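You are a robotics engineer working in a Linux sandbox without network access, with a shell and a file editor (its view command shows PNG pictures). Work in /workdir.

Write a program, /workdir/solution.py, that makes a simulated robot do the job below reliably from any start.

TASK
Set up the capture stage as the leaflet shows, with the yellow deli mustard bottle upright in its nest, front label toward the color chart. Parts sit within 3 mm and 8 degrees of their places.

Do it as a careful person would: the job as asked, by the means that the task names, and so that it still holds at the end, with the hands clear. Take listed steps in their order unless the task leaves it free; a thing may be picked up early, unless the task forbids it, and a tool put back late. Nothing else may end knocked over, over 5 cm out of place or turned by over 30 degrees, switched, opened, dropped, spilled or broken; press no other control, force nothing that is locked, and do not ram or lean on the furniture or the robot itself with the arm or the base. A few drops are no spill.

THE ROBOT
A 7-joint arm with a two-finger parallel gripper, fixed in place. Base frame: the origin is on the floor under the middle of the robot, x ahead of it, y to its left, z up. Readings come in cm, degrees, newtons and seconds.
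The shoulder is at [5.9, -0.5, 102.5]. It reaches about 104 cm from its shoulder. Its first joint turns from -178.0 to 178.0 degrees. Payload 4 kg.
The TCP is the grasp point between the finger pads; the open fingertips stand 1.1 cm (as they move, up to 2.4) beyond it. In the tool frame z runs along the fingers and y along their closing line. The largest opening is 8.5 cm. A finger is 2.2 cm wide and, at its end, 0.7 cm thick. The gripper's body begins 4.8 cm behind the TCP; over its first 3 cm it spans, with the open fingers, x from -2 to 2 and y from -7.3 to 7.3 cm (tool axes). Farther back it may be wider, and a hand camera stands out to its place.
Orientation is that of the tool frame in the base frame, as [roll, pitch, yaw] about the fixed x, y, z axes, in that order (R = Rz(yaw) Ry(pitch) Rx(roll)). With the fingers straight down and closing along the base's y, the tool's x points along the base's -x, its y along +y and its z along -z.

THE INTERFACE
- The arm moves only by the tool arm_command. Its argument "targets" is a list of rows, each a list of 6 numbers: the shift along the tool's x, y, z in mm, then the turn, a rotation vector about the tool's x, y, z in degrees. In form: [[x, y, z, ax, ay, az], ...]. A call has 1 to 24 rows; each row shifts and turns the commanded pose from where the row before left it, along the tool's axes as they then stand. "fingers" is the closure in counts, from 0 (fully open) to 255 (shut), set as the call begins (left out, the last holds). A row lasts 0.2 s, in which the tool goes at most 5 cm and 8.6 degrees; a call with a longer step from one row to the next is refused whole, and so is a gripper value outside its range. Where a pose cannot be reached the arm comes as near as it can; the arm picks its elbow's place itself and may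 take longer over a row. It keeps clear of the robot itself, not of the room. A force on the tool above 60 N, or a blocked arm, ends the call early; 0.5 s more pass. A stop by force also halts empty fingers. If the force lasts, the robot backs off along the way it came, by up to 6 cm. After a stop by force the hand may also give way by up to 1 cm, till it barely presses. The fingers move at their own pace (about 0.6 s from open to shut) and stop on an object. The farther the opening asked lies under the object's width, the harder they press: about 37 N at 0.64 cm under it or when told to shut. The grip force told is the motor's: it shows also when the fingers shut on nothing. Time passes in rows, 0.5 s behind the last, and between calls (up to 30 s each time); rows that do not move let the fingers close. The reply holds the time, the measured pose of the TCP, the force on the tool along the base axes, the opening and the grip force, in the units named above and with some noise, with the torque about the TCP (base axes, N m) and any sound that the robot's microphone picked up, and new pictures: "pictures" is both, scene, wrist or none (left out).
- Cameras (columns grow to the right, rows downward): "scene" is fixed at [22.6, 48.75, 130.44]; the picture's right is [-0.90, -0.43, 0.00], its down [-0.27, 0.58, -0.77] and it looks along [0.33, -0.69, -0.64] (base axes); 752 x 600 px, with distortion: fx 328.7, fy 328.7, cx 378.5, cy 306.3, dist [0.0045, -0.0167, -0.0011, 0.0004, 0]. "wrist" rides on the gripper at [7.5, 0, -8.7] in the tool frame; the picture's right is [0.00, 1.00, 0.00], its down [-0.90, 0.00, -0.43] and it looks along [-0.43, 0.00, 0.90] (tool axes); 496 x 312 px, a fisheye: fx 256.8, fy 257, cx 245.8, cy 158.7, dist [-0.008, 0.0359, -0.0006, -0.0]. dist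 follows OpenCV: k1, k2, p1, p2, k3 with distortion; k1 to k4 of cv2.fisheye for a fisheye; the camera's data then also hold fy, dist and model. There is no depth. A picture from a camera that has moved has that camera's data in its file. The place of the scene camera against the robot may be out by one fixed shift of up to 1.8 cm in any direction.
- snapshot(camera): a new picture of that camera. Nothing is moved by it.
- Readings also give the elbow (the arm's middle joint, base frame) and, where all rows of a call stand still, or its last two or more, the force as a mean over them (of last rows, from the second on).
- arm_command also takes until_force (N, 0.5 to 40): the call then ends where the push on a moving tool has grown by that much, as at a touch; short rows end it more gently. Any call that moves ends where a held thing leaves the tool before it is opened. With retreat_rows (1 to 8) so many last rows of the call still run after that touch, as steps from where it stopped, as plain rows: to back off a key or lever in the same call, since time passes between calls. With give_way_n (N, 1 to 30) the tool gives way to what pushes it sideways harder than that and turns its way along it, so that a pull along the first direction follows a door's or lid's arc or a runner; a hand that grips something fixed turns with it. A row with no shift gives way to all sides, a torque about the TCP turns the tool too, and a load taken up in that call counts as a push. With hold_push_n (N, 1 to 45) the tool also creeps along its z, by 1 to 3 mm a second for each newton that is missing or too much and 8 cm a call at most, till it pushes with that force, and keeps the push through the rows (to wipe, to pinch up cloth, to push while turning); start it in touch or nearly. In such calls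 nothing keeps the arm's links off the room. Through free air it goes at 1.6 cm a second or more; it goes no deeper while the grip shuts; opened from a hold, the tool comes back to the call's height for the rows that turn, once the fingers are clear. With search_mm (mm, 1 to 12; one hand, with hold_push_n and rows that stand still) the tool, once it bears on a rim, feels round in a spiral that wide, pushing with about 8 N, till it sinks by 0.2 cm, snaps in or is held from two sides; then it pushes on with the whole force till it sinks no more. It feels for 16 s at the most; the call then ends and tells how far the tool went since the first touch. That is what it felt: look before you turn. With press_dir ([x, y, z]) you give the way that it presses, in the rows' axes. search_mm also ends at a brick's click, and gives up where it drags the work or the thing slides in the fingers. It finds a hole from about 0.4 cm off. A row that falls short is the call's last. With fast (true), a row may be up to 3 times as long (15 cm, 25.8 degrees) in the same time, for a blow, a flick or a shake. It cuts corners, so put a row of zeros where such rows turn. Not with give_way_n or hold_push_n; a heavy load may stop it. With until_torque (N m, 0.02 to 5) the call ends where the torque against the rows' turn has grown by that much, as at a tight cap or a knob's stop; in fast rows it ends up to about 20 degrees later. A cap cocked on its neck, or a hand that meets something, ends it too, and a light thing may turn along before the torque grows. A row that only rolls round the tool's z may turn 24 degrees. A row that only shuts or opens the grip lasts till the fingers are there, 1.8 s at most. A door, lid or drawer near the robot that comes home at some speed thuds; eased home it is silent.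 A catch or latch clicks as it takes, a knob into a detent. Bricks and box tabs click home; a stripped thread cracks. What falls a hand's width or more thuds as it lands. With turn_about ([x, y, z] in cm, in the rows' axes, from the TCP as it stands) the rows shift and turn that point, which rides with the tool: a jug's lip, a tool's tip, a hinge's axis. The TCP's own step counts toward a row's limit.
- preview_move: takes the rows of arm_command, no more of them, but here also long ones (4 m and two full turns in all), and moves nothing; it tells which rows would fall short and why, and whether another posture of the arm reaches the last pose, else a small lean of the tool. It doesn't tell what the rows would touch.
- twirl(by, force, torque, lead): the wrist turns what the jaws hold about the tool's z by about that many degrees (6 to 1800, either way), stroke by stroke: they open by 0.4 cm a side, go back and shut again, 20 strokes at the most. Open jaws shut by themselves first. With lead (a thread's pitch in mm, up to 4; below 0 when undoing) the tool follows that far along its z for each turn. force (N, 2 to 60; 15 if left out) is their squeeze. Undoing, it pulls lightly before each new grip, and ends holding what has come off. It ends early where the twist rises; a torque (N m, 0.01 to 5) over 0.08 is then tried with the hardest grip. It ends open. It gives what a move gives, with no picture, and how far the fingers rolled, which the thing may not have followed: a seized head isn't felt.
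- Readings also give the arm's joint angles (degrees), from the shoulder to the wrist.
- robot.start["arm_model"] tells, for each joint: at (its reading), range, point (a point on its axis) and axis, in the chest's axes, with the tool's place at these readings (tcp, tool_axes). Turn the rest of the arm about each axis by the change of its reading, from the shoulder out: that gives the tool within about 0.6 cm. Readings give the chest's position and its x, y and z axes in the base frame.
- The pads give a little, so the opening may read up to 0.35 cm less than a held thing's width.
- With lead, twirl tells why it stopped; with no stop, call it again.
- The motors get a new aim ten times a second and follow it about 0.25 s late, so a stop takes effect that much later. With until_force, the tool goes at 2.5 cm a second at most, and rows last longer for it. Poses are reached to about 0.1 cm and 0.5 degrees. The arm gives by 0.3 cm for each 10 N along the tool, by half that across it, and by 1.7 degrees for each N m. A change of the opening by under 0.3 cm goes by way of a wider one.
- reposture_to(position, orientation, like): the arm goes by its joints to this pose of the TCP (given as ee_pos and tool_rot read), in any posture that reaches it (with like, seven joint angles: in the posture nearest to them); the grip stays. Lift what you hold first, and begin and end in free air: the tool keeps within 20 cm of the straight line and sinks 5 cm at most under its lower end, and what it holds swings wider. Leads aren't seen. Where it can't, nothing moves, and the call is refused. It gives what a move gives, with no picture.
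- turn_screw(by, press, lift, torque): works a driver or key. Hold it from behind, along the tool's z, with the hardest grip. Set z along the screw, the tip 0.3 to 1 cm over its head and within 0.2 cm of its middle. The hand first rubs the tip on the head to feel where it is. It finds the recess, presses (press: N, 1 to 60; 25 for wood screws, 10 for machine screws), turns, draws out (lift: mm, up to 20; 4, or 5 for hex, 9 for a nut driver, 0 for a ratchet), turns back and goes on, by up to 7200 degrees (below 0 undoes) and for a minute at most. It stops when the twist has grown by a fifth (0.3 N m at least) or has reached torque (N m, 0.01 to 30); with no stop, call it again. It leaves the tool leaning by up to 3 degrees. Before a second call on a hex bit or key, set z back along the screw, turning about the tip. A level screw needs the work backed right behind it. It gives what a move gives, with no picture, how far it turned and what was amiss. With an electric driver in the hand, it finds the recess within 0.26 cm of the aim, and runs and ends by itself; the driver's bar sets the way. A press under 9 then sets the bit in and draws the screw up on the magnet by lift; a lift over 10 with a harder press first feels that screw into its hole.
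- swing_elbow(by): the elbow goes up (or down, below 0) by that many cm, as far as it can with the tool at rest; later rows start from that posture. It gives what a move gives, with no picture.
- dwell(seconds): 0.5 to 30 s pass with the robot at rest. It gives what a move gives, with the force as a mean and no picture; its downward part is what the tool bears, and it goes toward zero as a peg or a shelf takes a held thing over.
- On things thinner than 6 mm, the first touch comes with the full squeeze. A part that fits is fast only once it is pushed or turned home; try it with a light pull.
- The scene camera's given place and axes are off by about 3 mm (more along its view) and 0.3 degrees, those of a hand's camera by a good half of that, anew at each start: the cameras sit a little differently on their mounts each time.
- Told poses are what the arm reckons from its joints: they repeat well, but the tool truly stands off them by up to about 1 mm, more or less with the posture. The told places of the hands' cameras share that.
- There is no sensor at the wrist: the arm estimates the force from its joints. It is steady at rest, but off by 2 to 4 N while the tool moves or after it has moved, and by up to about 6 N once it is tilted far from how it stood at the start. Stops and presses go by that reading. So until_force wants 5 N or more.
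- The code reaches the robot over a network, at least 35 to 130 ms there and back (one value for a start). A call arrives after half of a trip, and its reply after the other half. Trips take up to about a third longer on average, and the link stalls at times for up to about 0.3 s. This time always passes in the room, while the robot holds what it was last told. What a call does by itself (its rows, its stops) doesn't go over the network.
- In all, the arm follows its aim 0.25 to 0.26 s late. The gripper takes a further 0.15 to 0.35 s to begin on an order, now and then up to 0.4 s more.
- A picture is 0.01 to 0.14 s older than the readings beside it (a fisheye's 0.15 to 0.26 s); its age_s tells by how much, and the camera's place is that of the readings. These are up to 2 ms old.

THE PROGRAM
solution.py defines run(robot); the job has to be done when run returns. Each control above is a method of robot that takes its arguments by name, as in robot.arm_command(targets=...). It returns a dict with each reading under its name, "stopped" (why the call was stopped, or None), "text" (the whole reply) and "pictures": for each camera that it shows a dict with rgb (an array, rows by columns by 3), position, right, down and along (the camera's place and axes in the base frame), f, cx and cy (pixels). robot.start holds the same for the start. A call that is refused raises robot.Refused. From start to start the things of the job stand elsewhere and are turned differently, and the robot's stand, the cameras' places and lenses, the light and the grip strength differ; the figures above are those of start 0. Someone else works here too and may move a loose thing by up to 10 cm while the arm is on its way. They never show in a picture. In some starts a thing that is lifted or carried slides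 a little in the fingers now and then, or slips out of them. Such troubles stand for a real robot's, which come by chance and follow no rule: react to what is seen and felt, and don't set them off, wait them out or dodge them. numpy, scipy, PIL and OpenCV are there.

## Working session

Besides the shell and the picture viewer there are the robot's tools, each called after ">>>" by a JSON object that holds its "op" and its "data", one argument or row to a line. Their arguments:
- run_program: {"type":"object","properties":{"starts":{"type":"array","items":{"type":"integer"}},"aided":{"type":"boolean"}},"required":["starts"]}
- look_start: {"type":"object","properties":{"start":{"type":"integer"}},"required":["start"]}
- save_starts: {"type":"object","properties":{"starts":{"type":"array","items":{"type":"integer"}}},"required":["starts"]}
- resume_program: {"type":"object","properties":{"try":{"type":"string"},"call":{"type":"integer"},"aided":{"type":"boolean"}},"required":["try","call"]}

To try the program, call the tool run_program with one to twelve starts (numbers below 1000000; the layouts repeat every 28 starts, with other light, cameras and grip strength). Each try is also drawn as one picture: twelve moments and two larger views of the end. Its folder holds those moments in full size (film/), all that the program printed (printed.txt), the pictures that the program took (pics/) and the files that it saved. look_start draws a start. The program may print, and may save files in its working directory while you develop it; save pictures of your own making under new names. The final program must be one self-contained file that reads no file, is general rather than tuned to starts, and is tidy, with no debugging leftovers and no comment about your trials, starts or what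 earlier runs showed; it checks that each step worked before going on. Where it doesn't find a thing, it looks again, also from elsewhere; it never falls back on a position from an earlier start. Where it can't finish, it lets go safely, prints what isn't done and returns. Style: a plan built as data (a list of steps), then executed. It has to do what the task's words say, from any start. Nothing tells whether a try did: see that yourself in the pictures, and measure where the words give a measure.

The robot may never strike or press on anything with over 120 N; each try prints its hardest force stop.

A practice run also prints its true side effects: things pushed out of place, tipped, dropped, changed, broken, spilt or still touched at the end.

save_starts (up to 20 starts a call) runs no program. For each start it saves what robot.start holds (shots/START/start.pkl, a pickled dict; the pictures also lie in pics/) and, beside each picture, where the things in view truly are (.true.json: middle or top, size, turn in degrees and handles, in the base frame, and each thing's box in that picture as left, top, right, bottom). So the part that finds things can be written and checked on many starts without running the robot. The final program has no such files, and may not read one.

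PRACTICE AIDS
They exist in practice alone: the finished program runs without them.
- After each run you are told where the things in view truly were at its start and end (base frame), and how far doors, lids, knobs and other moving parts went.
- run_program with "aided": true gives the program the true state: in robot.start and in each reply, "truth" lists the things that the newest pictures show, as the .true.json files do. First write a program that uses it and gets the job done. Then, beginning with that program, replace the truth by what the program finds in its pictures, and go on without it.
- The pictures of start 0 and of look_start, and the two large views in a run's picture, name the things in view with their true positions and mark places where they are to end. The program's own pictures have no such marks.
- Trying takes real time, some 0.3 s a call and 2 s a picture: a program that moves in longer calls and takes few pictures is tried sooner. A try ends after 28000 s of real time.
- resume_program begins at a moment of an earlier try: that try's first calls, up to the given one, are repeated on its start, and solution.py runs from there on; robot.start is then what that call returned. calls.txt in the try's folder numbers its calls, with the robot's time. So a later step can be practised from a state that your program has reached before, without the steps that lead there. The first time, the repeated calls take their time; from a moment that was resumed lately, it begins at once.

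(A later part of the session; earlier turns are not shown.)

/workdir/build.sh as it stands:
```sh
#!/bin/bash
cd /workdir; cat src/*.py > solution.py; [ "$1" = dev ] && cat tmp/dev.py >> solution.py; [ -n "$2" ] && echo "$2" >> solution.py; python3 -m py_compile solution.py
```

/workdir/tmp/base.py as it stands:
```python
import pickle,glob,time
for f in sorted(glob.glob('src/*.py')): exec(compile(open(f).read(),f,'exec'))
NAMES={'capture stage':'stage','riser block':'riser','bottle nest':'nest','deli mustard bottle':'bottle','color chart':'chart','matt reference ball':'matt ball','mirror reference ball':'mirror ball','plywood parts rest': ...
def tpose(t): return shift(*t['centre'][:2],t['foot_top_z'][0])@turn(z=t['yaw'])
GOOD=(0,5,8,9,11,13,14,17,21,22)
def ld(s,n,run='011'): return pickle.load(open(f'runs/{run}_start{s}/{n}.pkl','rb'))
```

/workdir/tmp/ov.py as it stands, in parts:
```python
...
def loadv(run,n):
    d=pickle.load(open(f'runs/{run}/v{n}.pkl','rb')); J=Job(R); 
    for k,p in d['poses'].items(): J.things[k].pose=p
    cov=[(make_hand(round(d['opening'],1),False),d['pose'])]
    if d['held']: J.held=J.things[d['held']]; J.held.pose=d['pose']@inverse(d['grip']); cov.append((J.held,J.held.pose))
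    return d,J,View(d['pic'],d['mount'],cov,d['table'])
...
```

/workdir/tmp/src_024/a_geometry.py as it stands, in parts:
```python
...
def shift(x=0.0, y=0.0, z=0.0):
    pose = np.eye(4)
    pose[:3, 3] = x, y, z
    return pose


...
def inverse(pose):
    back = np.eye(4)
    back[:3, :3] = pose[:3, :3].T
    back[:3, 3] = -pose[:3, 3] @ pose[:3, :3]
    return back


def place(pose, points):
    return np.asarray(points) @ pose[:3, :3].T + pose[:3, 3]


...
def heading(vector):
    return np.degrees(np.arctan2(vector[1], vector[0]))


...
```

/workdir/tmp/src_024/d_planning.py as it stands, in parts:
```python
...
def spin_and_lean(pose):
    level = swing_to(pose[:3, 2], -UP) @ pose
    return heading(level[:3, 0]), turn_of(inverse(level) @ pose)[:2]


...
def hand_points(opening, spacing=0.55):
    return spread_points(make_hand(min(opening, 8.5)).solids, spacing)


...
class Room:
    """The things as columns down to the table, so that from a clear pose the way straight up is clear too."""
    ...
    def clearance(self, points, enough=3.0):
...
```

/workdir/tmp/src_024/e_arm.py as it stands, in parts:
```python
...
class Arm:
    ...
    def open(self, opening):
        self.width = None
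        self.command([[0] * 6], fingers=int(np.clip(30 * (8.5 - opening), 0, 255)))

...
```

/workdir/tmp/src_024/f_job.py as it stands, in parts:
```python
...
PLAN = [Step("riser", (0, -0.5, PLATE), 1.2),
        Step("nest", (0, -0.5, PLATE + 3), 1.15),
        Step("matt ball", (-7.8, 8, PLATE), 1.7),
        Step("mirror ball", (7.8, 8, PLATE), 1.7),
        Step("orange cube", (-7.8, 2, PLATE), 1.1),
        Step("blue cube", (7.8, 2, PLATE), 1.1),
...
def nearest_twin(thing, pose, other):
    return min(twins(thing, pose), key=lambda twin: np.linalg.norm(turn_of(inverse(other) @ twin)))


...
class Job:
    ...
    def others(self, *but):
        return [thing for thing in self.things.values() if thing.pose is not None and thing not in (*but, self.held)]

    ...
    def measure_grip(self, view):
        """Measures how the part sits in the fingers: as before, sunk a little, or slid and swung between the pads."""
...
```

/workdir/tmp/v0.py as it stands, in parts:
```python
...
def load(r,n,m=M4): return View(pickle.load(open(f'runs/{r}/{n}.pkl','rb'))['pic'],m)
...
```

```bash
cd /workdir && awk -F'[[ ]' '$2>=95 && $2<=400' runs/024_start77/log.txt | grep -v "STOP\|stage \|look \|feel True" | cut -c1-190
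```

```text
[99 191s c35] confirm mirror ball True [36.8   6.07 74.  ] like 0.64 lead 0.00 err [ 0.1  -0.03  0.02] yaw 0.0 tilt 0.0/0
[104 199s c35]   closed 3.77 36.2
[106 201s c35]   grip True votes 0.90/91 in tool [-0.42 -0.01  3.73] err [ 0.15 -0.12 -0.27] yaw 0.0 tilt 0.6/1
[106 201s c35]   way 16 top 91.1 swing 14 strain 0.0 roll 119->120
[107 204s c35] EXC in command Trouble('it slipped out of the grip') t: 203.8 | ee_pos: [49.41, 10.99, 87.72] | tool_rot: [179.8, -4.5, 126.9] | wrist_force: [-0.2, 0.0, -0.5] | torque: [0.14
[107 204s c35] >> lower_and_release 
[109 205s c35]   closed 0.0 29.9
[112 210s c35] >> find mirror ball
[112 210s c35] >> inspect mirror ball
[119 225s c41] confirm mirror ball True [41.2   6.71 74.96] like 0.59 lead 0.00 err [0.01 0.03 0.03] yaw 0.0 tilt 83.3/83
[119 225s c50] confirm chart True [57.57  8.53 75.15] like 0.65 lead 0.40 err [0.01 0.04 0.25] yaw -0.1 tilt 3.2/0
[119 225s c50] confirm green cube True [39.24 54.75 74.  ] like 0.77 lead 0.15 err [ 0.14 -0.15 -0.  ] yaw -0.6 tilt 0.0/0
[119 225s c50] MOVE mirror ball False cost 6.3 w 3.8 roll 169 spin 165->60 lean [ 0.   32.21]->[ -0.   -51.09] [41.2   6.71 74.96] -> [ 50. -18.  74.]
[124 251s c51] confirm mirror ball True [41.27  6.71 74.96] like 0.71 lead 0.00 err [0.1  0.06 0.03] yaw 0.0 tilt 83.3/83
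[129 258s c51]   closed 3.77 36.9
[131 261s c51]   grip True votes 0.90/162 in tool [2.15 0.01 2.79] err [ 0.12  0.04 -0.2 ] yaw 0.0 tilt 84.2/83
[131 261s c51] >> set_down 
[131 261s c51]   way 20 top 84.3 swing -105 strain 0.0 roll 169->35
[132 266s c51] EXC in command Trouble('it slipped out of the grip') t: 265.6 | ee_pos: [50.38, -17.16, 84.4] | tool_rot: [179.6, 52.2, 59.2] | wrist_force: [-2.4, 1.5, 1.5] | torque: [-0.01,
[132 266s c51] >> lower_and_release 
[134 267s c51]   closed 0.0 29.0
[137 271s c51] >> find mirror ball
[137 271s c51] >> inspect mirror ball
[145 293s c54] confirm mirror ball True [ 47.62 -13.32  74.96] like 0.71 lead 0.00 err [ 0.09 -0.02  0.03] yaw 0.0 tilt 83.3/83
[145 293s c54] >> look_again 
[159 322s c73] search chart True [57.73  8.5  74.9 ] like 0.48 lead 0.00 err [ 0.03  0.   -0.  ] yaw 0.3 tilt 0.0/0
[159 322s c74] MOVE mirror ball False cost 7.5 w 3.8 roll -150 spin -100->-90 lean [-0.   40.21]->[ -0.   -43.09] [ 47.62 -13.32  74.96] -> [ 50. -18.  74.]
[163 349s c74] confirm mirror ball True [ 47.56 -13.24  74.96] like 0.68 lead 0.00 err [0.   0.08 0.03] yaw 0.0 tilt 83.3/83
[168 356s c74]   closed 3.77 36.2
[170 359s c74]   grip True votes 0.89/150 in tool [1.77 0.02 3.19] err [-0.05 -0.05 -0.28] yaw 0.0 tilt 83.7/83
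[170 359s c74] >> set_down 
[170 359s c74]   way 13 top 84.4 swing 10 strain 0.0 roll -148->-36
[173 364s c75]   grip True votes 0.91/147 in tool [1.85 0.06 3.18] err [ 0.02  0.24 -0.1 ] yaw 0.0 tilt 0.9/1
[179 372s c75] confirm mirror ball True [ 50.05 -18.17  74.  ] like 0.75 lead 0.00 err [ 0.05 -0.07  0.02] yaw 0.0 tilt 0.0/0
[179 372s c76] MOVE mirror ball True cost 0.1 w 3.8 roll -143 spin -165->-121 lean [ 0. -0.]->[-0.  0.] [ 50.05 -18.17  74.  ] -> [61.85 17.73 75.4 ]
[184 381s c76] confirm mirror ball True [ 50.11 -18.07  74.  ] like 0.46 lead 0.00 err [0.11 0.03 0.02] yaw 0.0 tilt 0.0/0
[189 388s c76]   closed 3.77 36.5
[191 391s c76]   grip True votes 0.88/97 in tool [ 0.07 -0.02  3.51] err [ 0.07 -0.01 -0.01] yaw 0.0 tilt 0.4/0
[191 391s c77]   way 26 top 88.1 swing 44 strain 0.0 roll -142->-138
[194 398s c77]   grip True votes 0.86/98 in tool [ 0.07 -0.02  3.51] err [0.04 0.07 0.01] yaw 0.0 tilt 0.4/1
[196 401s c79]   grip True votes 0.82/93 in tool [0.11 0.01 3.51] err [-0.01  0.09 -0.04] yaw 0.0 tilt 0.3/0
[203 413s c79] SITS mirror ball True [0.04 0.  ] like 0.70 err [0.   0.09 0.01] yaw 0.0 tilt 0.0/0
[207 422s c79] confirm orange cube True [43.46 69.44 74.  ] like 0.73 lead 0.60 err [-0.04  0.04 -0.  ] yaw 0.4 tilt 0.0/0
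[207 422s c95] MOVE orange cube False cost 20.6 w 3.0 roll 147 spin -138->150 lean [ -0. -25.]->[ -0. -25.] [43.46 69.44 74.  ] -> [ 74. -10.  74.]
[212 448s c95] confirm orange cube True [43.46 69.5  74.  ] like 0.77 lead 0.51 err [-0.04  0.1   0.  ] yaw -0.0 tilt 0.0/0
[217 455s c95]   closed 3.0 36.8
[219 458s c95]   grip True votes 0.96/80 in tool [ 0.05 -0.01  1.65] err [-0.07  0.08  0.02] yaw -0.1 tilt 0.1/0
[219 458s c95] >> set_down 
[219 458s c95]   way 59 top 83.2 swing -72 strain 0.0 roll 148->134
[223 472s c96]   grip True votes 1.00/81 in tool [0.38 0.04 3.07] err [0.12 0.03 0.01] yaw -0.3 tilt 20.8/20
[225 476s c96]   grip True votes 1.00/83 in tool [0.35 0.02 3.07] err [ 0.12  0.07 -0.1 ] yaw 0.3 tilt 0.4/1
[231 484s c96] confirm orange cube True [74.07 -9.92 74.  ] like 0.90 lead 0.86 err [0.17 0.08 0.  ] yaw -0.3 tilt 0.0/0
[234 497s c96] straighten [8.9, -1.9, -14.5, 110.9, 8.6, 43.8, -18.0]
[234 497s c98] MOVE orange cube True cost 9.1 w 4.2 roll 25 spin 15->44 lean [-0.  5.]->[0. 5.] [74.07 -9.92 74.  ] -> [56.05 33.49 75.4 ]
[239 506s c98] confirm orange cube True [ 73.98 -10.01  74.  ] like 0.77 lead 0.72 err [ 0.08 -0.01 -0.  ] yaw -0.0 tilt 0.0/0
[244 513s c98]   closed 4.24 36.6
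[246 516s c98]   grip True votes 0.96/113 in tool [-0.39  0.11  1.44] err [ 0.02 -0.03 -0.  ] yaw 0.2 tilt 0.2/0
[246 516s c98]   way 27 top 89.4 swing 29 strain 0.0 roll 25->11
[250 525s c98]   grip True votes 0.97/118 in tool [-0.42  0.09  1.44] err [-0.04 -0.02 -0.03] yaw -0.6 tilt 0.2/0
[252 528s c98]   grip True votes 0.95/118 in tool [-0.42  0.09  1.44] err [ 0.03 -0.07  0.02] yaw -0.1 tilt 0.3/0
[259 537s c99] SITS orange cube True [0.12 0.38] like 0.77 err [-0.1  -0.19 -0.01] yaw -0.1 tilt 0.0/0
[259 537s c107] MOVE blue cube True cost 12.4 w 4.2 roll 18 spin 46->-46 lean [0. 5.]->[-0.  5.] [69.9  36.36 74.  ] -> [55.71 17.71 75.39]
[265 553s c107] confirm blue cube True [69.93 36.3  74.  ] like 0.82 lead 1.00 err [ 0.03  0.   -0.  ] yaw 0.9 tilt 0.0/0
[270 560s c107]   closed 4.24 36.9
[272 563s c107]   grip True votes 0.94/118 in tool [-0.41  0.11  1.49] err [ 0.02 -0.09 -0.05] yaw 0.4 tilt 0.3/0
[272 563s c107]   way 15 top 89.6 swing -92 strain 1.9 roll 18->-72
[274 567s c107] EXC in command Trouble('it slipped out of the grip') t: 566.7 | ee_pos: [62.87, 25.96, 88.39] | tool_rot: [-179.6, -5.1, -3.1] | wrist_force: [1.6, 0.0, 0.2] | torque: [0.3, 
[274 567s c107] >> lower_and_release 
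[276 568s c107]   closed 0.0 26.5
[279 572s c107] >> find blue cube
[279 572s c107] >> inspect blue cube
[287 595s c110] confirm blue cube True [71.76 27.3  75.5 ] like 0.73 lead 0.09 err [ 0.05 -0.01 -0.  ] yaw -29.4 tilt 90.0/90
[287 595s c119] confirm chart True [57.66  8.53 74.9 ] like 0.46 lead 0.00 err [-0.04  0.03 -0.  ] yaw -0.2 tilt 0.0/0
[289 608s c120] confirm blue cube True [71.77 27.29 75.47] like 0.76 lead 0.09 err [ 0.06 -0.02 -0.03] yaw -29.0 tilt 90.0/90
[291 614s c120] confirm blue cube True [71.75 27.31 75.48] like 0.86 lead 0.38 err [ 0.03  0.01 -0.03] yaw -29.4 tilt 90.0/90
[291 614s c121] MOVE blue cube False cost 7.3 w 3.0 roll -46 spin -19->-60 lean [0. 5.]->[0. 5.] [71.75 27.31 75.48] -> [76.75 -9.3  75.47]
[296 627s c122] confirm blue cube True [71.7  27.3  75.47] like 0.78 lead 0.30 err [-0.02 -0.01 -0.02] yaw -29.1 tilt 90.0/90
[301 633s c122]   closed 3.0 36.8
[303 636s c122]   grip True votes 0.97/88 in tool [0.07 0.09 1.39] err [-0.1  -0.02  0.03] yaw -35.4 tilt 90.0/90
[303 636s c122] >> set_down 
[303 636s c122]   way 20 top 79.3 swing -41 strain 0.5 roll -45->-57
[305 642s c122]   grip True votes 0.98/89 in tool [0.02 0.09 1.5 ] err [-0.03  0.05 -0.13] yaw -39.7 tilt 91.3/90
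[311 650s c122] confirm blue cube True [76.85 -9.31 75.48] like 0.78 lead 0.30 err [ 0.01  0.09 -0.02] yaw -0.2 tilt 90.0/90
[311 650s c122] MOVE blue cube False cost 6.0 w 3.0 roll -110 spin -60->-120 lean [ 0. 40.]->[ -0. -50.] [76.85 -9.31 75.48] -> [ 74. -10.  74.]
[316 656s c123] confirm blue cube True [76.83 -9.33 75.47] like 0.77 lead 0.30 err [-0.02  0.07 -0.03] yaw 0.0 tilt 90.0/90
[321 663s c123]   closed 3.04 36.3
[323 665s c123]   grip True votes 1.00/54 in tool [0.14 0.07 1.74] err [-0.03  0.11 -0.04] yaw -1.3 tilt 90.1/90
[323 665s c123] >> set_down 
[323 665s c123]   way 16 top 79.3 swing -61 strain 1.4 roll -107->-60
[325 670s c123]   grip True votes 0.99/61 in tool [0.25 0.02 1.65] err [0.04 0.01 0.11] yaw 0.2 tilt 1.2/0
[331 679s c123] confirm blue cube True [74.2  -9.93 74.  ] like 0.79 lead 0.30 err [0.   0.07 0.  ] yaw -0.0 tilt 0.0/0
[331 679s c125] MOVE blue cube True cost 9.4 w 4.2 roll 108 spin 104->134 lean [ 0. -5.]->[ 0. -5.] [74.2  -9.93 74.  ] -> [55.71 17.71 75.39]
[338 695s c125] confirm blue cube True [74.25 -9.94 74.  ] like 0.95 lead 0.99 err [ 0.05  0.06 -0.  ] yaw -0.1 tilt 0.0/0
[343 702s c125]   closed 4.24 37.5
[345 704s c125]   grip True votes 0.91/125 in tool [0.25 0.07 1.41] err [0.16 0.04 0.01] yaw -0.4 tilt 0.5/0
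[345 704s c125]   way 32 top 89.2 swing 30 strain 0.3 roll 109->109
[349 715s c126]   grip True votes 0.94/129 in tool [0.27 0.02 1.39] err [ 0.09 -0.01 -0.05] yaw -0.1 tilt 0.9/1
[349 715s c126] EXC in grasp_at Trouble('it sits in the fingers so that it cannot be put there') t: 714.6 | ee_pos: [55.79, 17.66, 81.96] | tool_rot: [-179.9, 4.4, 134.2] | wrist_force: [0.5
[349 715s c126] >> put_away 
[349 715s c126] >> set_down 
[349 715s c126]   way 32 top 89.1 swing -10 strain 0.0 roll 109->130
[353 726s c126]   grip True votes 0.87/128 in tool [0.25 0.04 1.39] err [ 0.16 -0.03  0.04] yaw 0.3 tilt 0.4/1
[359 734s c127] confirm blue cube True [ 73.99 -10.04  74.  ] like 0.87 lead 0.99 err [ 0.09  0.06 -0.  ] yaw 0.6 tilt 0.0/0
[359 734s c127] >> look_again 
[372 762s c131] MOVE blue cube True cost 9.3 w 4.2 roll 141 spin 136->134 lean [ 0. -5.]->[ 0. -5.] [ 73.99 -10.04  74.  ] -> [55.82 17.83 75.4 ]
[376 774s c131] confirm blue cube True [ 73.99 -10.02  74.  ] like 0.88 lead 0.99 err [ 0.09  0.08 -0.  ] yaw 0.7 tilt 0.0/0
[381 782s c131]   closed 4.24 36.5
[383 784s c131]   grip True votes 0.83/122 in tool [0.33 0.03 1.51] err [ 0.1   0.05 -0.01] yaw 0.6 tilt 0.5/0
[383 784s c131]   way 32 top 89.6 swing -1 strain 0.0 roll 142->109
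[387 794s c131]   grip True votes 0.94/124 in tool [0.33 0.03 1.51] err [0.1  0.09 0.03] yaw 0.1 tilt 0.3/1
[389 796s c132]   grip True votes 0.95/121 in tool [0.29 0.01 1.51] err [ 0.1  -0.02  0.  ] yaw -0.1 tilt 0.3/0
[396 806s c132] SITS blue cube True [0.04 0.15] like 0.93 err [ 0.08  0.02 -0.  ] yaw 0.2 tilt 0.0/0
[400 814s c132] confirm green cube True [39.08 54.95 74.  ] like 0.92 lead 0.83 err [-0.02  0.05  0.  ] yaw -0.7 tilt 0.0/0
[400 814s c133] MOVE green cube True cost 0.3 w 3.0 roll 58 spin 112->89 lean [0. 5.]->[0. 5.] [39.08 54.95 74.  ] -> [46.08 17.95 75.4 ]
```

```bash
cd /workdir && grep "look" runs/024_start64/log.txt | awk -F'[[ ]' '$2>=181 && $2<=212' | cut -c1-60; grep "look" runs/024_start77/log.txt | awk -F'[[ ]' '$2>=345 && $2<=350'| cut -c1-60; cat > tmp/t32.py <<'E'
exec(open('tmp/t9.py').read().split("cases=[]")[0])
for a in sys.argv[1:]:
    run,n=a.split(':'); n=int(n); d,J,v=loadv(run,n); t=J.held
    class A: pose=d['pose']; opening=d['opening']
    J.arm=A; J.grip=d['grip']; J.first_grip=d['grip']*1
    step=[s for s in PLAN if s.part==t.name][0]
    for k in 0,1:
        goal=nearest_twin(t,J.goal(step),t.pose); pose=goal@J.grip
        print(a,'in tool',place(inverse(J.grip),t.middle),'lean',spin_and_lean(pose))
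        for op in 4.3,4.6,5.0,5.1:
            pts=hand_points(op); P=place(shift(z=.15)@pose,pts); out=[]
            for o in J.others():
                r=Room([o]); c=r.clearance(P)
                if c<1:
                    i=np.argmin([r.clearance(p[None]) for p in P]); out.append(f'{o.name} {c:.2f} at {pts[i]}')
            print('  ',op,out)
        J.measure_grip(v)
E
```

```text
[181 346s c51] look 39 [52.42 47.82 79.17] J [ 37  66 -27  4
[184 353s c51] look 40 [47.65 20.55 82.01] J [ 10  40 -25 10
[187 361s c52] look 41 [ 49.8  -14.12  78.95] J [-27  41 -13
[189 364s c53] look 42 [ 49.96 -14.02  78.99] J [-27  41 -15
[195 373s c53] look 43 [ 49.91 -13.98  81.78] J [-28  38 -16
[200 380s c55] look 44 [ 49.95 -13.99  81.96] J [-25  37 -11
[207 390s c55] look 45 [ 49.88 -13.95  79.11] J [-25  40 -11
[210 397s c55] look 46 [47.78 20.55 81.94] J [  9  40 -25 10
[212 400s c56] look 47 [47.8  20.48 80.27] J [ 11  41 -22 10
[345 704s c125] look 76 [ 74.33 -10.1   79.14] J [-12  67 -1
[349 715s c125] look 77 [55.79 17.66 81.96] J [  6  46 -27  
```

```bash
cd /workdir && python3 tmp/t32.py 024_start64:40 024_start77:77
```

```text
024_start64:40 in tool [ 0.01 -0.02  1.51] lean (np.float64(133.49999949751856), array([-0.03,  0.34]))
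   4.3 ['nest 0.27 at [-1.95  2.45 -1.68]', 'matt ball 0.56 at [ 1.95  3.5  -2.48]']
   4.6 ['nest 0.38 at [-1.95  2.6  -1.72]', 'matt ball 0.52 at [ 1.95  3.65 -2.52]']
   5.0 ['nest 0.52 at [-1.95  2.8  -1.79]', 'matt ball 0.47 at [ 1.95  3.85 -2.59]']
   5.1 ['nest 0.55 at [-1.95  2.85 -1.81]', 'matt ball 0.46 at [ 1.95  3.9  -2.61]']
024_start64:40 in tool [0.06 0.02 1.39] lean (np.float64(144.02762650419143), array([-0.04,  0.74]))
   4.3 ['nest 0.76 at [-1.95  2.45 -1.68]', 'matt ball 0.23 at [ 1.4   4.93 -2.54]']
   4.6 ['nest 0.80 at [-1.94  2.49 -2.07]', 'matt ball 0.17 at [ 1.95  3.65 -2.52]']
   5.0 ['matt ball 0.05 at [ 1.95  3.85 -2.59]']
   5.1 ['matt ball 0.01 at [ 1.95  3.9  -2.61]']
024_start77:77 in tool [0.25 0.07 1.41] lean (np.float64(134.3492148173566), array([ 0.1 , -4.41]))
   4.3 ['nest 0.22 at [ 1.95  2.45 -1.68]', 'mirror ball 0.61 at [-1.95  3.35 -1.68]']
   4.6 ['nest 0.32 at [ 1.95  2.6  -1.72]', 'mirror ball 0.57 at [-1.95  3.5  -1.72]']
   5.0 ['nest 0.46 at [ 1.95  2.8  -1.79]', 'mirror ball 0.53 at [-1.95  3.7  -1.79]']
   5.1 ['nest 0.49 at [ 1.95  2.85 -1.81]', 'mirror ball 0.52 at [-1.95  3.75 -1.81]']
024_start77:77 in tool [0.27 0.03 1.39] lean (np.float64(123.24081373706663), array([-0.68, -4.31]))
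   4.3 ['nest 0.75 at [ 1.71  2.25 -2.38]', 'mirror ball 0.13 at [-1.4   5.17 -2.38]']
   4.6 ['nest 0.94 at [ 1.95  1.84 -5.47]', 'mirror ball 0.14 at [-1.95  3.65 -2.52]']
   5.0 ['mirror ball 0.01 at [-1.95  3.85 -2.59]']
   5.1 ['mirror ball -0.02 at [-1.95  3.9  -2.61]']
```

```bash
cd /workdir && cat > tmp/t33.py <<'E'
exec(open('tmp/base.py').read())
import os,sys
for f in sorted(sum((glob.glob(f'runs/{r}_start*/') for r in sys.argv[1:]),[])):
    n=1; row=[]
    while os.path.exists(f+f'v{n}.pkl'):
        d=pickle.load(open(f+f'v{n}.pkl','rb')); n+=1
        if d['held'] and 'cube' in d['held'] and d['opening']>3.6 and d['held'] in d['truth']:
            T=d['truth'][d['held']]; row.append(f"{(T['yaw']-heading(d['pose'][:3,1]))%90-45:.0f}({d['opening']:.2f})"); name=d['held']; lean=spin_and_lean(d['pose'])[1][1]
        elif row: print(f[5:-1],n,name,f'lean {lean:.0f}',' '.join(row)); row=[]
E
python3 tmp/t33.py 020 021 022 023 024
```

```text
020_start16 48 orange cube lean 9 0(4.22) -0(4.22) -0(4.22)
020_start2 32 orange cube lean 0 -0(4.25)
020_start2 61 orange cube lean 0 0(4.25)
020_start2 83 orange cube lean 5 -1(4.25) -0(4.25) -1(4.25)
020_start2 89 blue cube lean 0 -0(4.25) -10(4.16) -10(4.16) -9(4.16)
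020_start26 35 orange cube lean 0 0(4.25) 0(4.25) 0(4.25)
020_start29 34 orange cube lean -1 0(4.25) 0(4.25) -0(4.25)
020_start29 39 blue cube lean -2 0(4.25) 0(4.25) 1(4.25)
020_start31 55 orange cube lean 5 1(4.23) -0(4.23) -0(4.23)
020_start34 38 orange cube lean -1 0(4.24) -0(4.24) 0(4.24)
021_start13 53 orange cube lean 0 0(4.25) 0(4.25) -0(4.25)
021_start13 58 blue cube lean 0 0(4.25) -0(4.25) -0(4.25)
021_start24 34 orange cube lean 0 -0(4.25) 0(4.25) 0(4.25)
021_start29 38 orange cube lean -0 -0(4.25) -0(4.25) -1(4.25)
021_start29 43 blue cube lean 8 -0(4.25) -9(4.19) -9(4.19)
021_start29 46 blue cube lean 1 0(4.25)
021_start29 59 blue cube lean -1 0(4.25) 1(4.25) 1(4.25)
021_start32 46 blue cube lean -1 0(4.24) 1(4.24) 0(4.24)
021_start35 34 orange cube lean -1 -0(4.26) -0(4.26) -0(4.26)
021_start36 54 orange cube lean 0 -0(4.25) -0(4.25) 0(4.25)
021_start36 63 blue cube lean 1 -0(4.25) -1(4.25) -0(4.25)
021_start37 35 orange cube lean -6 -0(4.22) -0(4.22) 0(4.22)
021_start39 36 orange cube lean 5 -0(4.24) 0(4.24) 1(4.24)
021_start39 41 blue cube lean 0 -1(4.24) -1(4.24) -1(4.24)
022_start40 39 orange cube lean -5 0(4.24) 0(4.24) -0(4.24)
022_start42 40 blue cube lean 0 -0(4.25) -1(4.25) -0(4.25)
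022_start43 39 orange cube lean 0 1(4.23) 0(4.23) 0(4.23)
022_start43 44 blue cube lean 0 0(4.23) 0(4.23) -0(4.23)
022_start44 43 blue cube lean 3 1(4.25) 0(4.25) 1(4.25)
022_start45 34 orange cube lean -5 1(4.24) -0(4.24) 0(4.24)
022_start45 39 blue cube lean 0 -0(4.24) 1(4.24) 1(4.24)
022_start46 34 orange cube lean -1 1(4.22) 0(4.22) 0(4.22)
022_start46 40 blue cube lean -2 -0(4.22) -0(4.22) -0(4.22)
022_start47 45 orange cube lean -0 0(4.22) 1(4.22) 1(4.22)
022_start53 47 blue cube lean 0 -0(4.24) -0(4.24) -0(4.24)
023_start47 34 orange cube lean 0 -1(4.22) -1(4.22) -0(4.22)
023_start56 34 orange cube lean -0 1(4.25) 1(4.25) 1(4.25)
023_start56 39 blue cube lean -0 -0(4.25) -5(4.20) -5(4.20)
023_start57 32 orange cube lean -0 1(4.24)
023_start57 51 orange cube lean 5 -1(4.24) 0(4.24) 0(4.24)
023_start57 56 blue cube lean -0 0(4.24) 0(4.24) 0(4.24)
023_start58 34 orange cube lean 0 0(4.24) 1(4.24) 1(4.24)
023_start58 39 blue cube lean 0 -0(4.24) -0(4.24) -0(4.24)
023_start59 35 orange cube lean -5 0(4.24) -6(4.20) -6(4.20)
023_start59 40 blue cube lean 0 -0(4.24) -0(4.24) -0(4.24)
023_start60 46 blue cube lean -1 0(4.24) 0(4.24) 1(4.24)
023_start61 38 orange cube lean 5 -0(4.24) 0(4.24) 0(4.24)
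023_start61 43 blue cube lean -1 -0(4.24) -0(4.24) 0(4.24)
023_start62 34 orange cube lean -1 -1(4.25) -1(4.25) -1(4.25)
023_start62 39 blue cube lean -0 -0(4.25) -0(4.25) -0(4.25)
024_start64 44 orange cube lean -1 -0(4.25) -10(4.15) -21(3.96) -22(3.96)
024_start64 49 orange cube lean 0 0(4.25) 11(4.15) 11(4.15)
024_start64 59 blue cube lean 0 -0(4.25) 0(4.25) 0(4.25)
024_start66 34 orange cube lean -0 -1(4.26) -1(4.26) -1(4.26)
024_start76 53 orange cube lean 5 -0(4.23) -1(4.23) -1(4.23)
024_start77 60 orange cube lean 5 0(4.24) 0(4.24) -0(4.24)
024_start77 63 blue cube lean 5 -1(4.24)
024_start77 80 blue cube lean -5 0(4.24) 11(4.16) 10(4.16)
024_start77 90 blue cube lean -4 -1(4.24) -0(4.24) -0(4.24)
024_start78 34 orange cube lean -0 0(4.24) 13(4.12) 13(4.12)
024_start79 34 orange cube lean -0 0(4.24) 1(4.24) -0(4.24)
024_start79 39 blue cube lean -1 -0(4.24) -0(4.24) 0(4.24)
024_start82 35 orange cube lean -0 1(4.26) 1(4.26) 1(4.26)
024_start82 45 blue cube lean 0 0(4.26) -0(4.26) -0(4.26)
```

```bash
cd /workdir && for d in runs/0{16,17,18,19,20,21,22,23,24}_start*; do [ -f $d/printed.txt ] && { s=$(grep -h "slipped" $d/printed.txt | cut -d: -f1 | tr '\n' ','); [ -n "$s" ] && echo "$d $s -> $(tail -1 $d/printed.txt | cut -c1-60)"; }; done; grep -h "tilt [0-9.]*/[1-9][0-9]" runs/0{17,18,19,20,21,22,23,24}_start*/log.txt | grep "confirm" | awk '{print $5,$6,$NF}' | sed 's/True//; s/[0-9.]*\///' | sort | uniq -c
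```

```text
runs/016_start5 bottle,bottle, -> Not done: chart.
runs/016_start7 red cube, -> Not done: chart.
runs/017_start13 mirror ball, -> Not done: chart.
runs/017_start16 bottle, -> The stage is set up.
runs/017_start25 riser, -> Not done: chart.
runs/017_start7 mirror ball, -> The stage is set up.
runs/018_start10 orange cube, -> The stage is set up.
runs/018_start2 chart, -> Not done: chart.
runs/020_start16 matt ball,bottle, -> The stage is set up.
runs/020_start2 orange cube,orange cube, -> The stage is set up.
runs/020_start24 mirror ball, -> Not done: mirror ball, orange cube, blue cube, green cube, r
runs/020_start26 blue cube, -> The stage is set up.
runs/020_start27 nest,red cube, -> The stage is set up.
runs/020_start29 chart, -> Not done: chart.
runs/020_start31 mirror ball,green cube, -> The stage is set up.
runs/020_start34 nest, -> The stage is set up.
runs/021_start29 blue cube,bottle, -> The stage is set up.
runs/021_start35 green cube, -> The stage is set up.
runs/022_start40 nest,red cube,bottle, -> The stage is set up.
runs/022_start43 nest, -> The stage is set up.
runs/022_start47 matt ball, -> Not done: blue cube, green cube, red cube, bottle, chart.
runs/023_start57 orange cube, -> The stage is set up.
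runs/024_start76 riser,riser, -> The stage is set up.
runs/024_start77 mirror ball,mirror ball,blue cube, -> The stage is set up.
runs/024_start78 blue cube, -> The stage is set up.
runs/024_start82 blue cube, -> The stage is set up.
runs/024_start83 riser, -> The stage is set up.
      6 blue cube 90
     50 chart  111
     12 chart  180
      5 chart  90
      4 green cube 90
     31 mirror ball 41
     29 mirror ball 83
      3 mirror ball 90
     31 orange cube 90
      6 red cube 90
     12 riser False 16
```

```bash
cd /workdir && for r in 018_start2 020_start29; do echo == $r; grep -n -B6 -A14 "slipped" runs/$r/log.txt | grep -A22 "chart" | tail -24 | cut -c1-190; done; ls runs | tr '\n' ' '
```

```text
== 018_start2
207-[290 517s c50] >> find chart
208-[290 517s c50] >> inspect chart
209-[293 525s c50] look 61 [44.92 13.75 91.76] J [  9  18 -31 121  51  40  82] op 8.48
210-[296 536s c50] look 62 [48.26  4.19 91.72] J [  4  20  20 116 -44  47 -74] op 8.48
211-[298 542s c50] look 63 [49.13 10.99 93.3 ] J [ 18  18   2 109   4  42 -19] op 8.48
212-[298 542s c58] confirm chart True [46.29 11.42 74.19] like 0.75 lead 0.02 err [-0.08 -0.1  -0.01] yaw -179.6 tilt 69.0/111
213-[300 552s c58] look 64 [45.64 11.44 91.94] J [ 20  16   2 116   5  37 -23] op 8.48
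214-[300 552s c58] confirm chart True [46.25 11.4  74.17] like 0.73 lead 0.03 err [-0.13 -0.11 -0.01] yaw -179.4 tilt 68.3/111
215-[302 558s c58] look 65 [41.32 13.98 90.33] J [ 16  16 -27 128  53  37  76] op 8.48
216-[302 558s c58] confirm chart True [46.27 11.42 74.18] like 0.79 lead 0.04 err [-0.12 -0.1   0.03] yaw -179.7 tilt 67.7/111
217-[305 570s c59] look 66 [44.67  4.72 90.4 ] J [ -8  17   5 123 -41  39 -75] op 8.48
== 020_start29
230-[296 499s c40] >> find chart
231-[296 499s c40] >> inspect chart
232-[299 502s c41] look 69 [44.64 29.04 91.72] J [ 33  41 -32  85  43  78  43] op 8.53
233-[302 512s c41] look 70 [50.02 14.71 91.76] J [  0  30  -4  97 -27  59 -68] op 8.53
234-[304 515s c41] look 71 [49.09 22.   93.65] J [ 21  30  -8  88   5  62 -51] op 8.53
235-[304 515s c48] confirm chart False [48.58 22.26 74.  ] like 0.02 lead 0.00 err [2.58 3.06 0.  ] yaw 29.4 tilt 0.0/0
236-[308 528s c48] look 72 [ 46.43  54.66 107.02] J [ 54  38 -14  54  25  70 -43] op 8.53
237-[310 531s c48] look 73 [ 56.42  42.69 106.98] J [ 45  25  -7  84  38  39 -55] op 8.53
238-[312 535s c48] look 74 [ 56.36   2.62 107.01] J [  6   2   1 115   6  21  -8] op 8.53
239-[314 538s c48] look 75 [ 46.55  -9.36 107.01] J [ -5  -2  11 110  -6  48  14] op 8.53
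240-[316 541s c48] look 76 [ 46.52  22.65 106.92] J [ 20   6 -17 101  15  51 -31] op 8.53
241-[316 541s c48] search chart True [63.45 -0.47 74.9 ] like 0.34 lead 0.00 err [ 17.45 -19.67   0.9 ] yaw 102.3 tilt 0.0/0
002_start1 004_start4 005_start18 006_start4 007_start4 008_start4 009_start4 010_start4 011_start0 011_start11 011_start13 011_start14 011_start17 011_start21 011_start22 011_start25 011_start5 011_start7 011_start8 011_start9 012_start0 013_start0 014_start1 014_start2 014_start3 014_start4 014_start5 014_start6 015_start5 016_start2 016_start5 016_start7 017_start13 017_start16 017_start2 017_start25 017_start7 017_start8 018_start10 018_start12 018_start15 018_start19 018_start2 018_start20 018_start23 018_start25 019_start2 020_start13 020_start16 020_start2 020_start24 020_start26 020_start27 020_start29 020_start31 020_start32 020_start34 021_start13 021_start24 021_start29 021_start32 021_start35 021_start36 021_start37 021_start39 022_start40 022_start42 022_start43 022_start44 022_start45 022_start46 022_start47 022_start53 023_start47 023_start56 023_start57 023_start58 023_start59 023_start60 023_start61 023_start62 024_start64 024_start66 024_start76 024_start77 024_start78 024_start79 024_start82 024_start83 
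```

```bash
cd /workdir && awk -F'[[ ]' '$2>=280 && $2<=297' runs/020_start29/log.txt | cut -c1-170; echo; sed -n '290,300p' runs/020_start29/calls.txt | cut -c1-150; echo; cat runs/019_start2/printed.txt; tail -3 runs/019_start2/solution.py; grep -v "look \|feel True" runs/019_start2/log.txt | cut -c1-170 | head -70
```

```text
[282 475s c40] look 67 [63.76 -0.71 83.76] J [  13   40   26   97  -42   35 -128] op 8.0
[282 475s c40] confirm chart True [63.92 -0.64 74.9 ] like 0.80 lead 1.07 err [ 0.02 -0.04  0.  ] yaw 0.5 tilt 0.0/0
[284 478s c40]   feel True [ 0.    0.06 -0.02] [-0.   -0.    0.02] F [0.8, 1.3, -0.8]
[285 479s c40]   feel True [ 0.02  0.03 -0.07] [-0.   -0.   -0.08] F [0.0, 1.9, -0.4]
[287 482s c40]   closed 6.39 44.0
[289 484s c40] look 68 [63.78 -0.64 80.92] J [  11   43   24   98  -44   31 -125] op 6.39
[289 484s c40]   grip True votes 0.95/230 in tool [ 0.28 -0.02  1.33] err [ 0.03 -0.02  0.07] yaw 0.4 tilt 0.0/0
[289 484s c40]   way 47 top 83.0 swing 338 strain 0.0 roll -151->120
[291 494s c40] EXC in command Trouble('it slipped out of the grip') t: 493.5 | ee_pos: [48.51, 22.39, 82.65] | tool_rot: [-179.7, 18.1, 121.6] | wrist_force: [0.6, 1.0, 0
[291 494s c40] >> lower_and_release 
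[293 495s c40]   closed 0.0 32.9
[296 499s c40] >> find chart
[296 499s c40] >> inspect chart

290 489.7 s arm_command
291 493.5 s arm_command
292 494.3 s arm_command
293 495.0 s arm_command
294 496.2 s arm_command
295 497.5 s arm_command
296 498.7 s arm_command
297 500.2 s arm_command
298 501.8 s arm_command
299 502.5 s arm_command
300 508.2 s arm_command

chart: there is no way to grip it and bring it to its place
chart: there is no way to grip it and bring it to its place
chart: there is no way to grip it and bring it to its place
chart: there is no way to grip it and bring it to its place
chart: there is no way to grip it and bring it to its place
chart: there is no way to grip it and bring it to its place
chart: there is no way to grip it and bring it to its place
chart: there is no way to grip it and bring it to its place
chart: there is no way to grip it and bring it to its place
chart: giving up
Not done: chart.
        self.empty_hand=lambda: self.things[lost] if first and first.pop() else _eh()
Job.__init__=_resume
RESUME=('018_start2',61,'chart')
[293 525s c1] >> find chart
[293 525s c1] >> inspect chart
[300 544s c8] confirm chart True [50.95 11.37 75.98] like 0.67 lead 0.00 err [-0.09 -0.11  0.  ] yaw 0.4 tilt 110.7/111
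[302 553s c8] confirm chart True [50.91 11.37 76.03] like 0.74 lead -0.02 err [-0.11 -0.12  0.01] yaw 0.7 tilt 111.5/111
[304 559s c9] confirm chart True [50.9  11.38 76.08] like 0.79 lead -0.02 err [-0.11 -0.11  0.03] yaw 0.4 tilt 112.2/111
[307 571s c9] confirm chart True [50.89 11.36 76.04] like 0.66 lead -0.03 err [-0.13 -0.11  0.01] yaw 0.2 tilt 111.9/111
[307 571s c11] MOVE chart False cost 7.0 w 6.4 roll 157 spin 179->150 lean [ 0.44 -5.23]->[-0.  16.7] [50.89 11.36 76.04] -> [48.17 40.75 74.2 ]
[312 586s c11] confirm chart True [51.03 11.37 76.05] like 0.84 lead -0.05 err [ 0.01 -0.11  0.02] yaw 0.1 tilt 111.7/111
[317 592s c11]   closed 6.41 30.0
[319 595s c11]   grip True votes 0.82/127 in tool [-1.36 -0.01  1.83] err [ 0.12 -0.09 -0.05] yaw -0.1 tilt 116.0/111
[319 595s c11] >> set_down 
[319 595s c11]   way 22 top 80.7 swing -29 strain 0.0 roll 156->123
[322 602s c11]   grip True votes 0.89/125 in tool [-1.41 -0.01  1.83] err [ 0.06 -0.12 -0.14] yaw 0.1 tilt 89.7/85
[328 609s c11] confirm chart True [43.79 43.2  74.2 ] like 0.86 lead 0.16 err [-0.04 -0.14  0.  ] yaw -179.8 tilt 90.0/90
[331 619s c11] straighten [12.1, -2.0, -11.1, 110.9, 8.3, 43.9, -17.8]
[333 623s c12] confirm chart True [43.68 43.23 74.2 ] like 0.61 lead 0.22 err [-0.15 -0.11  0.  ] yaw -179.9 tilt 90.0/90
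[335 629s c12] confirm chart True [43.69 43.23 74.2 ] like 0.72 lead 0.21 err [-0.14 -0.11  0.  ] yaw -179.8 tilt 90.0/90
[338 638s c14] confirm chart True [43.69 43.24 74.2 ] like 0.59 lead 0.20 err [-0.15 -0.1   0.  ] yaw -179.9 tilt 90.0/90
[338 638s c15] MOVE chart False cost 5.3 w 6.4 roll 134 spin 150->120 lean [ 0. 47.]->[ -0. -43.] [43.69 43.24 74.2 ] -> [46. 42. 74.]
[342 650s c15] confirm chart True [43.89 43.18 74.2 ] like 0.46 lead 0.15 err [ 0.06 -0.16  0.  ] yaw -179.9 tilt 90.0/90
[347 657s c15]   closed 6.41 29.5
[349 659s c16]   grip True votes 0.95/118 in tool [-0.5  -0.04  2.29] err [ 0.09 -0.16  0.  ] yaw -179.8 tilt 90.2/90
[349 659s c16] >> set_down 
[349 659s c16]   way 14 top 79.9 swing -30 strain 0.1 roll 133->47
[351 664s c16]   grip True votes 0.98/118 in tool [-0.5  -0.05  2.41] err [-0.01 -0.07  0.1 ] yaw -179.8 tilt 0.2/180
[357 672s c16] confirm chart True [46.06 41.98 74.  ] like 0.95 lead 0.15 err [ 0.06 -0.12  0.  ] yaw -179.9 tilt 0.0/180
[360 676s c16] confirm chart True [45.97 42.02 74.  ] like 0.83 lead 0.29 err [-0.03 -0.08 -0.  ] yaw -179.9 tilt 0.0/180
[360 676s c17] MOVE chart True cost 4.5 w 6.4 roll -92 spin -60->179 lean [  0. -10.]->[  0. -10.] [45.97 42.02 74.  ] -> [52.22 11.02 75.38]
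[365 686s c18] confirm chart True [45.89 42.14 78.97] like 0.91 lead 0.54 err [-0.11  0.04 -0.03] yaw 0.1 tilt 180.0/180
[365 686s c22] >> find chart
[365 686s c22] >> inspect chart
[373 706s c22] confirm chart True [45.98 42.   78.97] like 0.73 lead 0.65 err [-0.02 -0.1  -0.03] yaw 0.2 tilt 180.0/180
[373 706s c22] EXC in next_move Trouble('there is no way to grip it and bring it to its place') t: 706.5 | ee_pos: [45.93, 42.73, 93.58] | tool_rot: [180.0, 0.2, 80.0] | 
[376 713s c22] straighten [13.1, -2.0, -10.4, 110.9, 8.8, 44.0, -18.2]
[376 713s c26] >> find chart
[376 713s c26] >> inspect chart
[383 734s c27] confirm chart True [45.96 42.01 78.97] like 0.72 lead 0.63 err [-0.04 -0.09 -0.03] yaw 0.2 tilt 180.0/180
[383 734s c27] EXC in next_move Trouble('there is no way to grip it and bring it to its place') t: 734.1 | ee_pos: [46.08, 42.55, 93.52] | tool_rot: [-180.0, 0.3, 79.9] |
[383 734s c27] >> look_again 
[395 754s c33] >> find chart
[395 754s c33] >> inspect chart
[402 776s c34] confirm chart True [45.96 42.   78.97] like 0.74 lead 0.63 err [-0.04 -0.1  -0.03] yaw 0.2 tilt 180.0/180
[402 776s c34] EXC in next_move Trouble('there is no way to grip it and bring it to its place') t: 776.0 | ee_pos: [46.0, 42.55, 93.56] | tool_rot: [-179.7, 0.3, 79.9] | 
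[402 776s c38] >> find chart
[402 776s c38] >> inspect chart
[409 796s c39] confirm chart True [45.93 42.05 78.97] like 0.70 lead 0.78 err [-0.07 -0.05 -0.03] yaw 0.1 tilt 180.0/180
[409 796s c39] EXC in next_move Trouble('there is no way to grip it and bring it to its place') t: 795.7 | ee_pos: [44.63, 34.36, 91.76] | tool_rot: [179.9, 25.0, -99.7] 
[409 796s c39] >> look_again 
[423 820s c46] >> find chart
[423 820s c46] >> inspect chart
[430 844s c47] confirm chart True [45.96 42.   78.97] like 0.74 lead 0.66 err [-0.04 -0.1  -0.03] yaw 0.1 tilt 180.0/180
[430 844s c47] EXC in next_move Trouble('there is no way to grip it and bring it to its place') t: 843.9 | ee_pos: [45.94, 42.61, 93.6] | tool_rot: [-180.0, 0.2, 79.9] | 
[430 844s c52] >> find chart
[430 844s c52] >> inspect chart
[437 864s c52] confirm chart True [45.92 42.05 78.97] like 0.69 lead 0.77 err [-0.08 -0.05 -0.03] yaw -0.1 tilt 180.0/180
[437 864s c52] EXC in next_move Trouble('there is no way to grip it and bring it to its place') t: 864.1 | ee_pos: [44.62, 34.33, 91.72] | tool_rot: [-179.7, 25.1, -100.0
[437 864s c52] >> look_again 
[449 885s c59] >> find chart
[449 885s c59] >> inspect chart
[456 910s c60] confirm chart True [45.96 42.   78.97] like 0.71 lead 0.63 err [-0.04 -0.1  -0.03] yaw 0.0 tilt 180.0/180
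[456 910s c60] EXC in next_move Trouble('there is no way to grip it and bring it to its place') t: 910.0 | ee_pos: [46.07, 42.65, 93.61] | tool_rot: [180.0, 0.2, 80.0] | 
[456 910s c64] >> find chart
[456 910s c64] >> inspect chart
[463 930s c65] confirm chart True [45.92 42.05 78.97] like 0.66 lead 0.74 err [-0.08 -0.05 -0.03] yaw -0.0 tilt 180.0/180
[463 930s c65] EXC in next_move Trouble('there is no way to grip it and bring it to its place') t: 930.1 | ee_pos: [44.59, 34.35, 91.7] | tool_rot: [-180.0, 25.2, -99.9] 
[463 930s c65] >> look_again 
[477 954s c71] >> find chart
[477 954s c71] >> inspect chart
[484 977s c72] confirm chart True [45.96 42.01 78.97] like 0.75 lead 0.65 err [-0.04 -0.09 -0.03] yaw 0.3 tilt 180.0/180
[484 977s c72] EXC in next_move Trouble('there is no way to grip it and bring it to its place') t: 976.7 | ee_pos: [45.98, 42.63, 93.57] | tool_rot: [179.7, -0.1, 79.9] |
```

```bash
cd /workdir && ./build.sh dev "RESUME=('020_start29',69,'chart')"
```

```text
(no output)
```

>>> {"op": "resume_program", "data": {
  "try": "020_start29",
  "call": 296,
  "aided": true
}}

```text
start 29: the program ran to its end; ended at 594 s after 43 calls; force stops 0; side effects: none; picture: runs/025_start29/film.png
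truly, at the start (base frame, cm): capture stage middle [62.6, 22.7, 75.6], turned -97.0 degrees; riser block middle [43.7, 13.0, 76.0], turned 146.0 degrees; bottle nest middle [52.6, -0.8, 75.5], turned -80.0 degrees; deli mustard bottle middle [65.3, 48.8, 83.7], turned -61.0 degrees; red marker cube middle [42.8, 36.2, 75.5], turned -175.0 degrees; green marker cube middle [44.4, 54.5, 75.5], turned -35.0 degrees; blue marker cube middle [42.6, 47.3, 75.5], turned -97.0 degrees; orange marker cube middle [49.3, 40.1, 75.5], turned 131.0 degrees; matt reference ball middle [48.1, -10.8, 78.9], turned -9.0 degrees; mirror reference ball middle [58.9, -16.8, 78.9], turned -34.0 degrees; color chart middle [63.9, -0.6, 77.4], turned -76.0 degrees; plywood parts rest middle [65.4, -6.5, 75.0], turned -76.0 degrees
truly, at the end (base frame, cm): capture stage middle [62.6, 22.7, 75.6], turned -97.0 degrees; riser block middle [62.1, 22.8, 77.4], turned 173.0 degrees; bottle nest middle [62.1, 22.8, 79.9], turned -97.0 degrees; deli mustard bottle middle [62.0, 22.9, 89.3], turned -96.0 degrees; red marker cube middle [55.9, 31.4, 76.9], turned 173.0 degrees; green marker cube middle [53.9, 15.9, 76.9], turned -98.0 degrees; blue marker cube middle [63.6, 14.7, 76.9], turned 172.0 degrees; orange marker cube middle [65.5, 30.1, 76.9], turned 173.0 degrees; matt reference ball middle [71.5, 29.4, 80.3], turned 29.0 degrees; mirror reference ball middle [69.5, 13.9, 80.3], turned -11.0 degrees; color chart middle [54.9, 23.6, 77.9], turned -97.0 degrees; plywood parts rest middle [65.4, -6.5, 75.0], turned -76.0 degrees; capture stage leaflet middle [92.7, 17.6, 87.3], turned -102.0 degrees
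The stage is set up.
```

```bash
cd /workdir && ./build.sh dev "RESUME=('018_start2',61,'chart')"
```

```text
(no output)
```

>>> {"op": "resume_program", "data": {
  "try": "018_start2",
  "call": 290,
  "aided": true
}}

```text
start 2: the program ran to its end; ended at 1238 s after 244 calls; force stops 0; side effects: none; picture: runs/026_start2/film.png
truly, at the start (base frame, cm): capture stage middle [60.2, 10.9, 75.6], turned -91.0 degrees; riser block middle [50.6, -30.6, 76.0], turned 50.0 degrees; bottle nest middle [49.9, -8.9, 75.5], turned -89.0 degrees; deli mustard bottle middle [68.9, 32.4, 83.7], turned 60.0 degrees; red marker cube middle [43.2, 20.3, 75.5], turned -95.0 degrees; green marker cube middle [51.6, 35.7, 75.5], turned -161.0 degrees; blue marker cube middle [46.4, 7.1, 75.5], turned -155.0 degrees; orange marker cube middle [48.8, 29.5, 75.5], turned -161.0 degrees; matt reference ball middle [45.3, 1.3, 78.9], turned 164.0 degrees; mirror reference ball middle [72.7, -8.4, 78.9], turned 7.0 degrees; color chart middle [61.0, -6.6, 77.4], turned -82.0 degrees; plywood parts rest middle [61.9, -12.5, 75.0], turned -82.0 degrees
truly, at the end (base frame, cm): capture stage middle [60.2, 10.9, 75.6], turned -91.0 degrees; riser block middle [59.7, 10.9, 77.4], turned 90.0 degrees; bottle nest middle [59.7, 10.9, 79.9], turned -90.0 degrees; deli mustard bottle middle [59.9, 10.8, 89.3], turned -91.0 degrees; red marker cube middle [52.5, 18.9, 76.9], turned -91.0 degrees; green marker cube middle [52.3, 3.3, 76.9], turned 179.0 degrees; orange marker cube middle [62.3, 18.7, 76.9], turned 179.0 degrees; matt reference ball middle [68.2, 18.6, 80.3], turned 178.0 degrees; mirror reference ball middle [68.0, 3.0, 80.3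], turned 21.0 degrees; color chart middle [46.0, 42.1, 74.2], turned -119.0 degrees; small marker board middle [69.1, 40.5, 74.2], turned -93.0 degrees
chart: giving up
Not done: chart.
```

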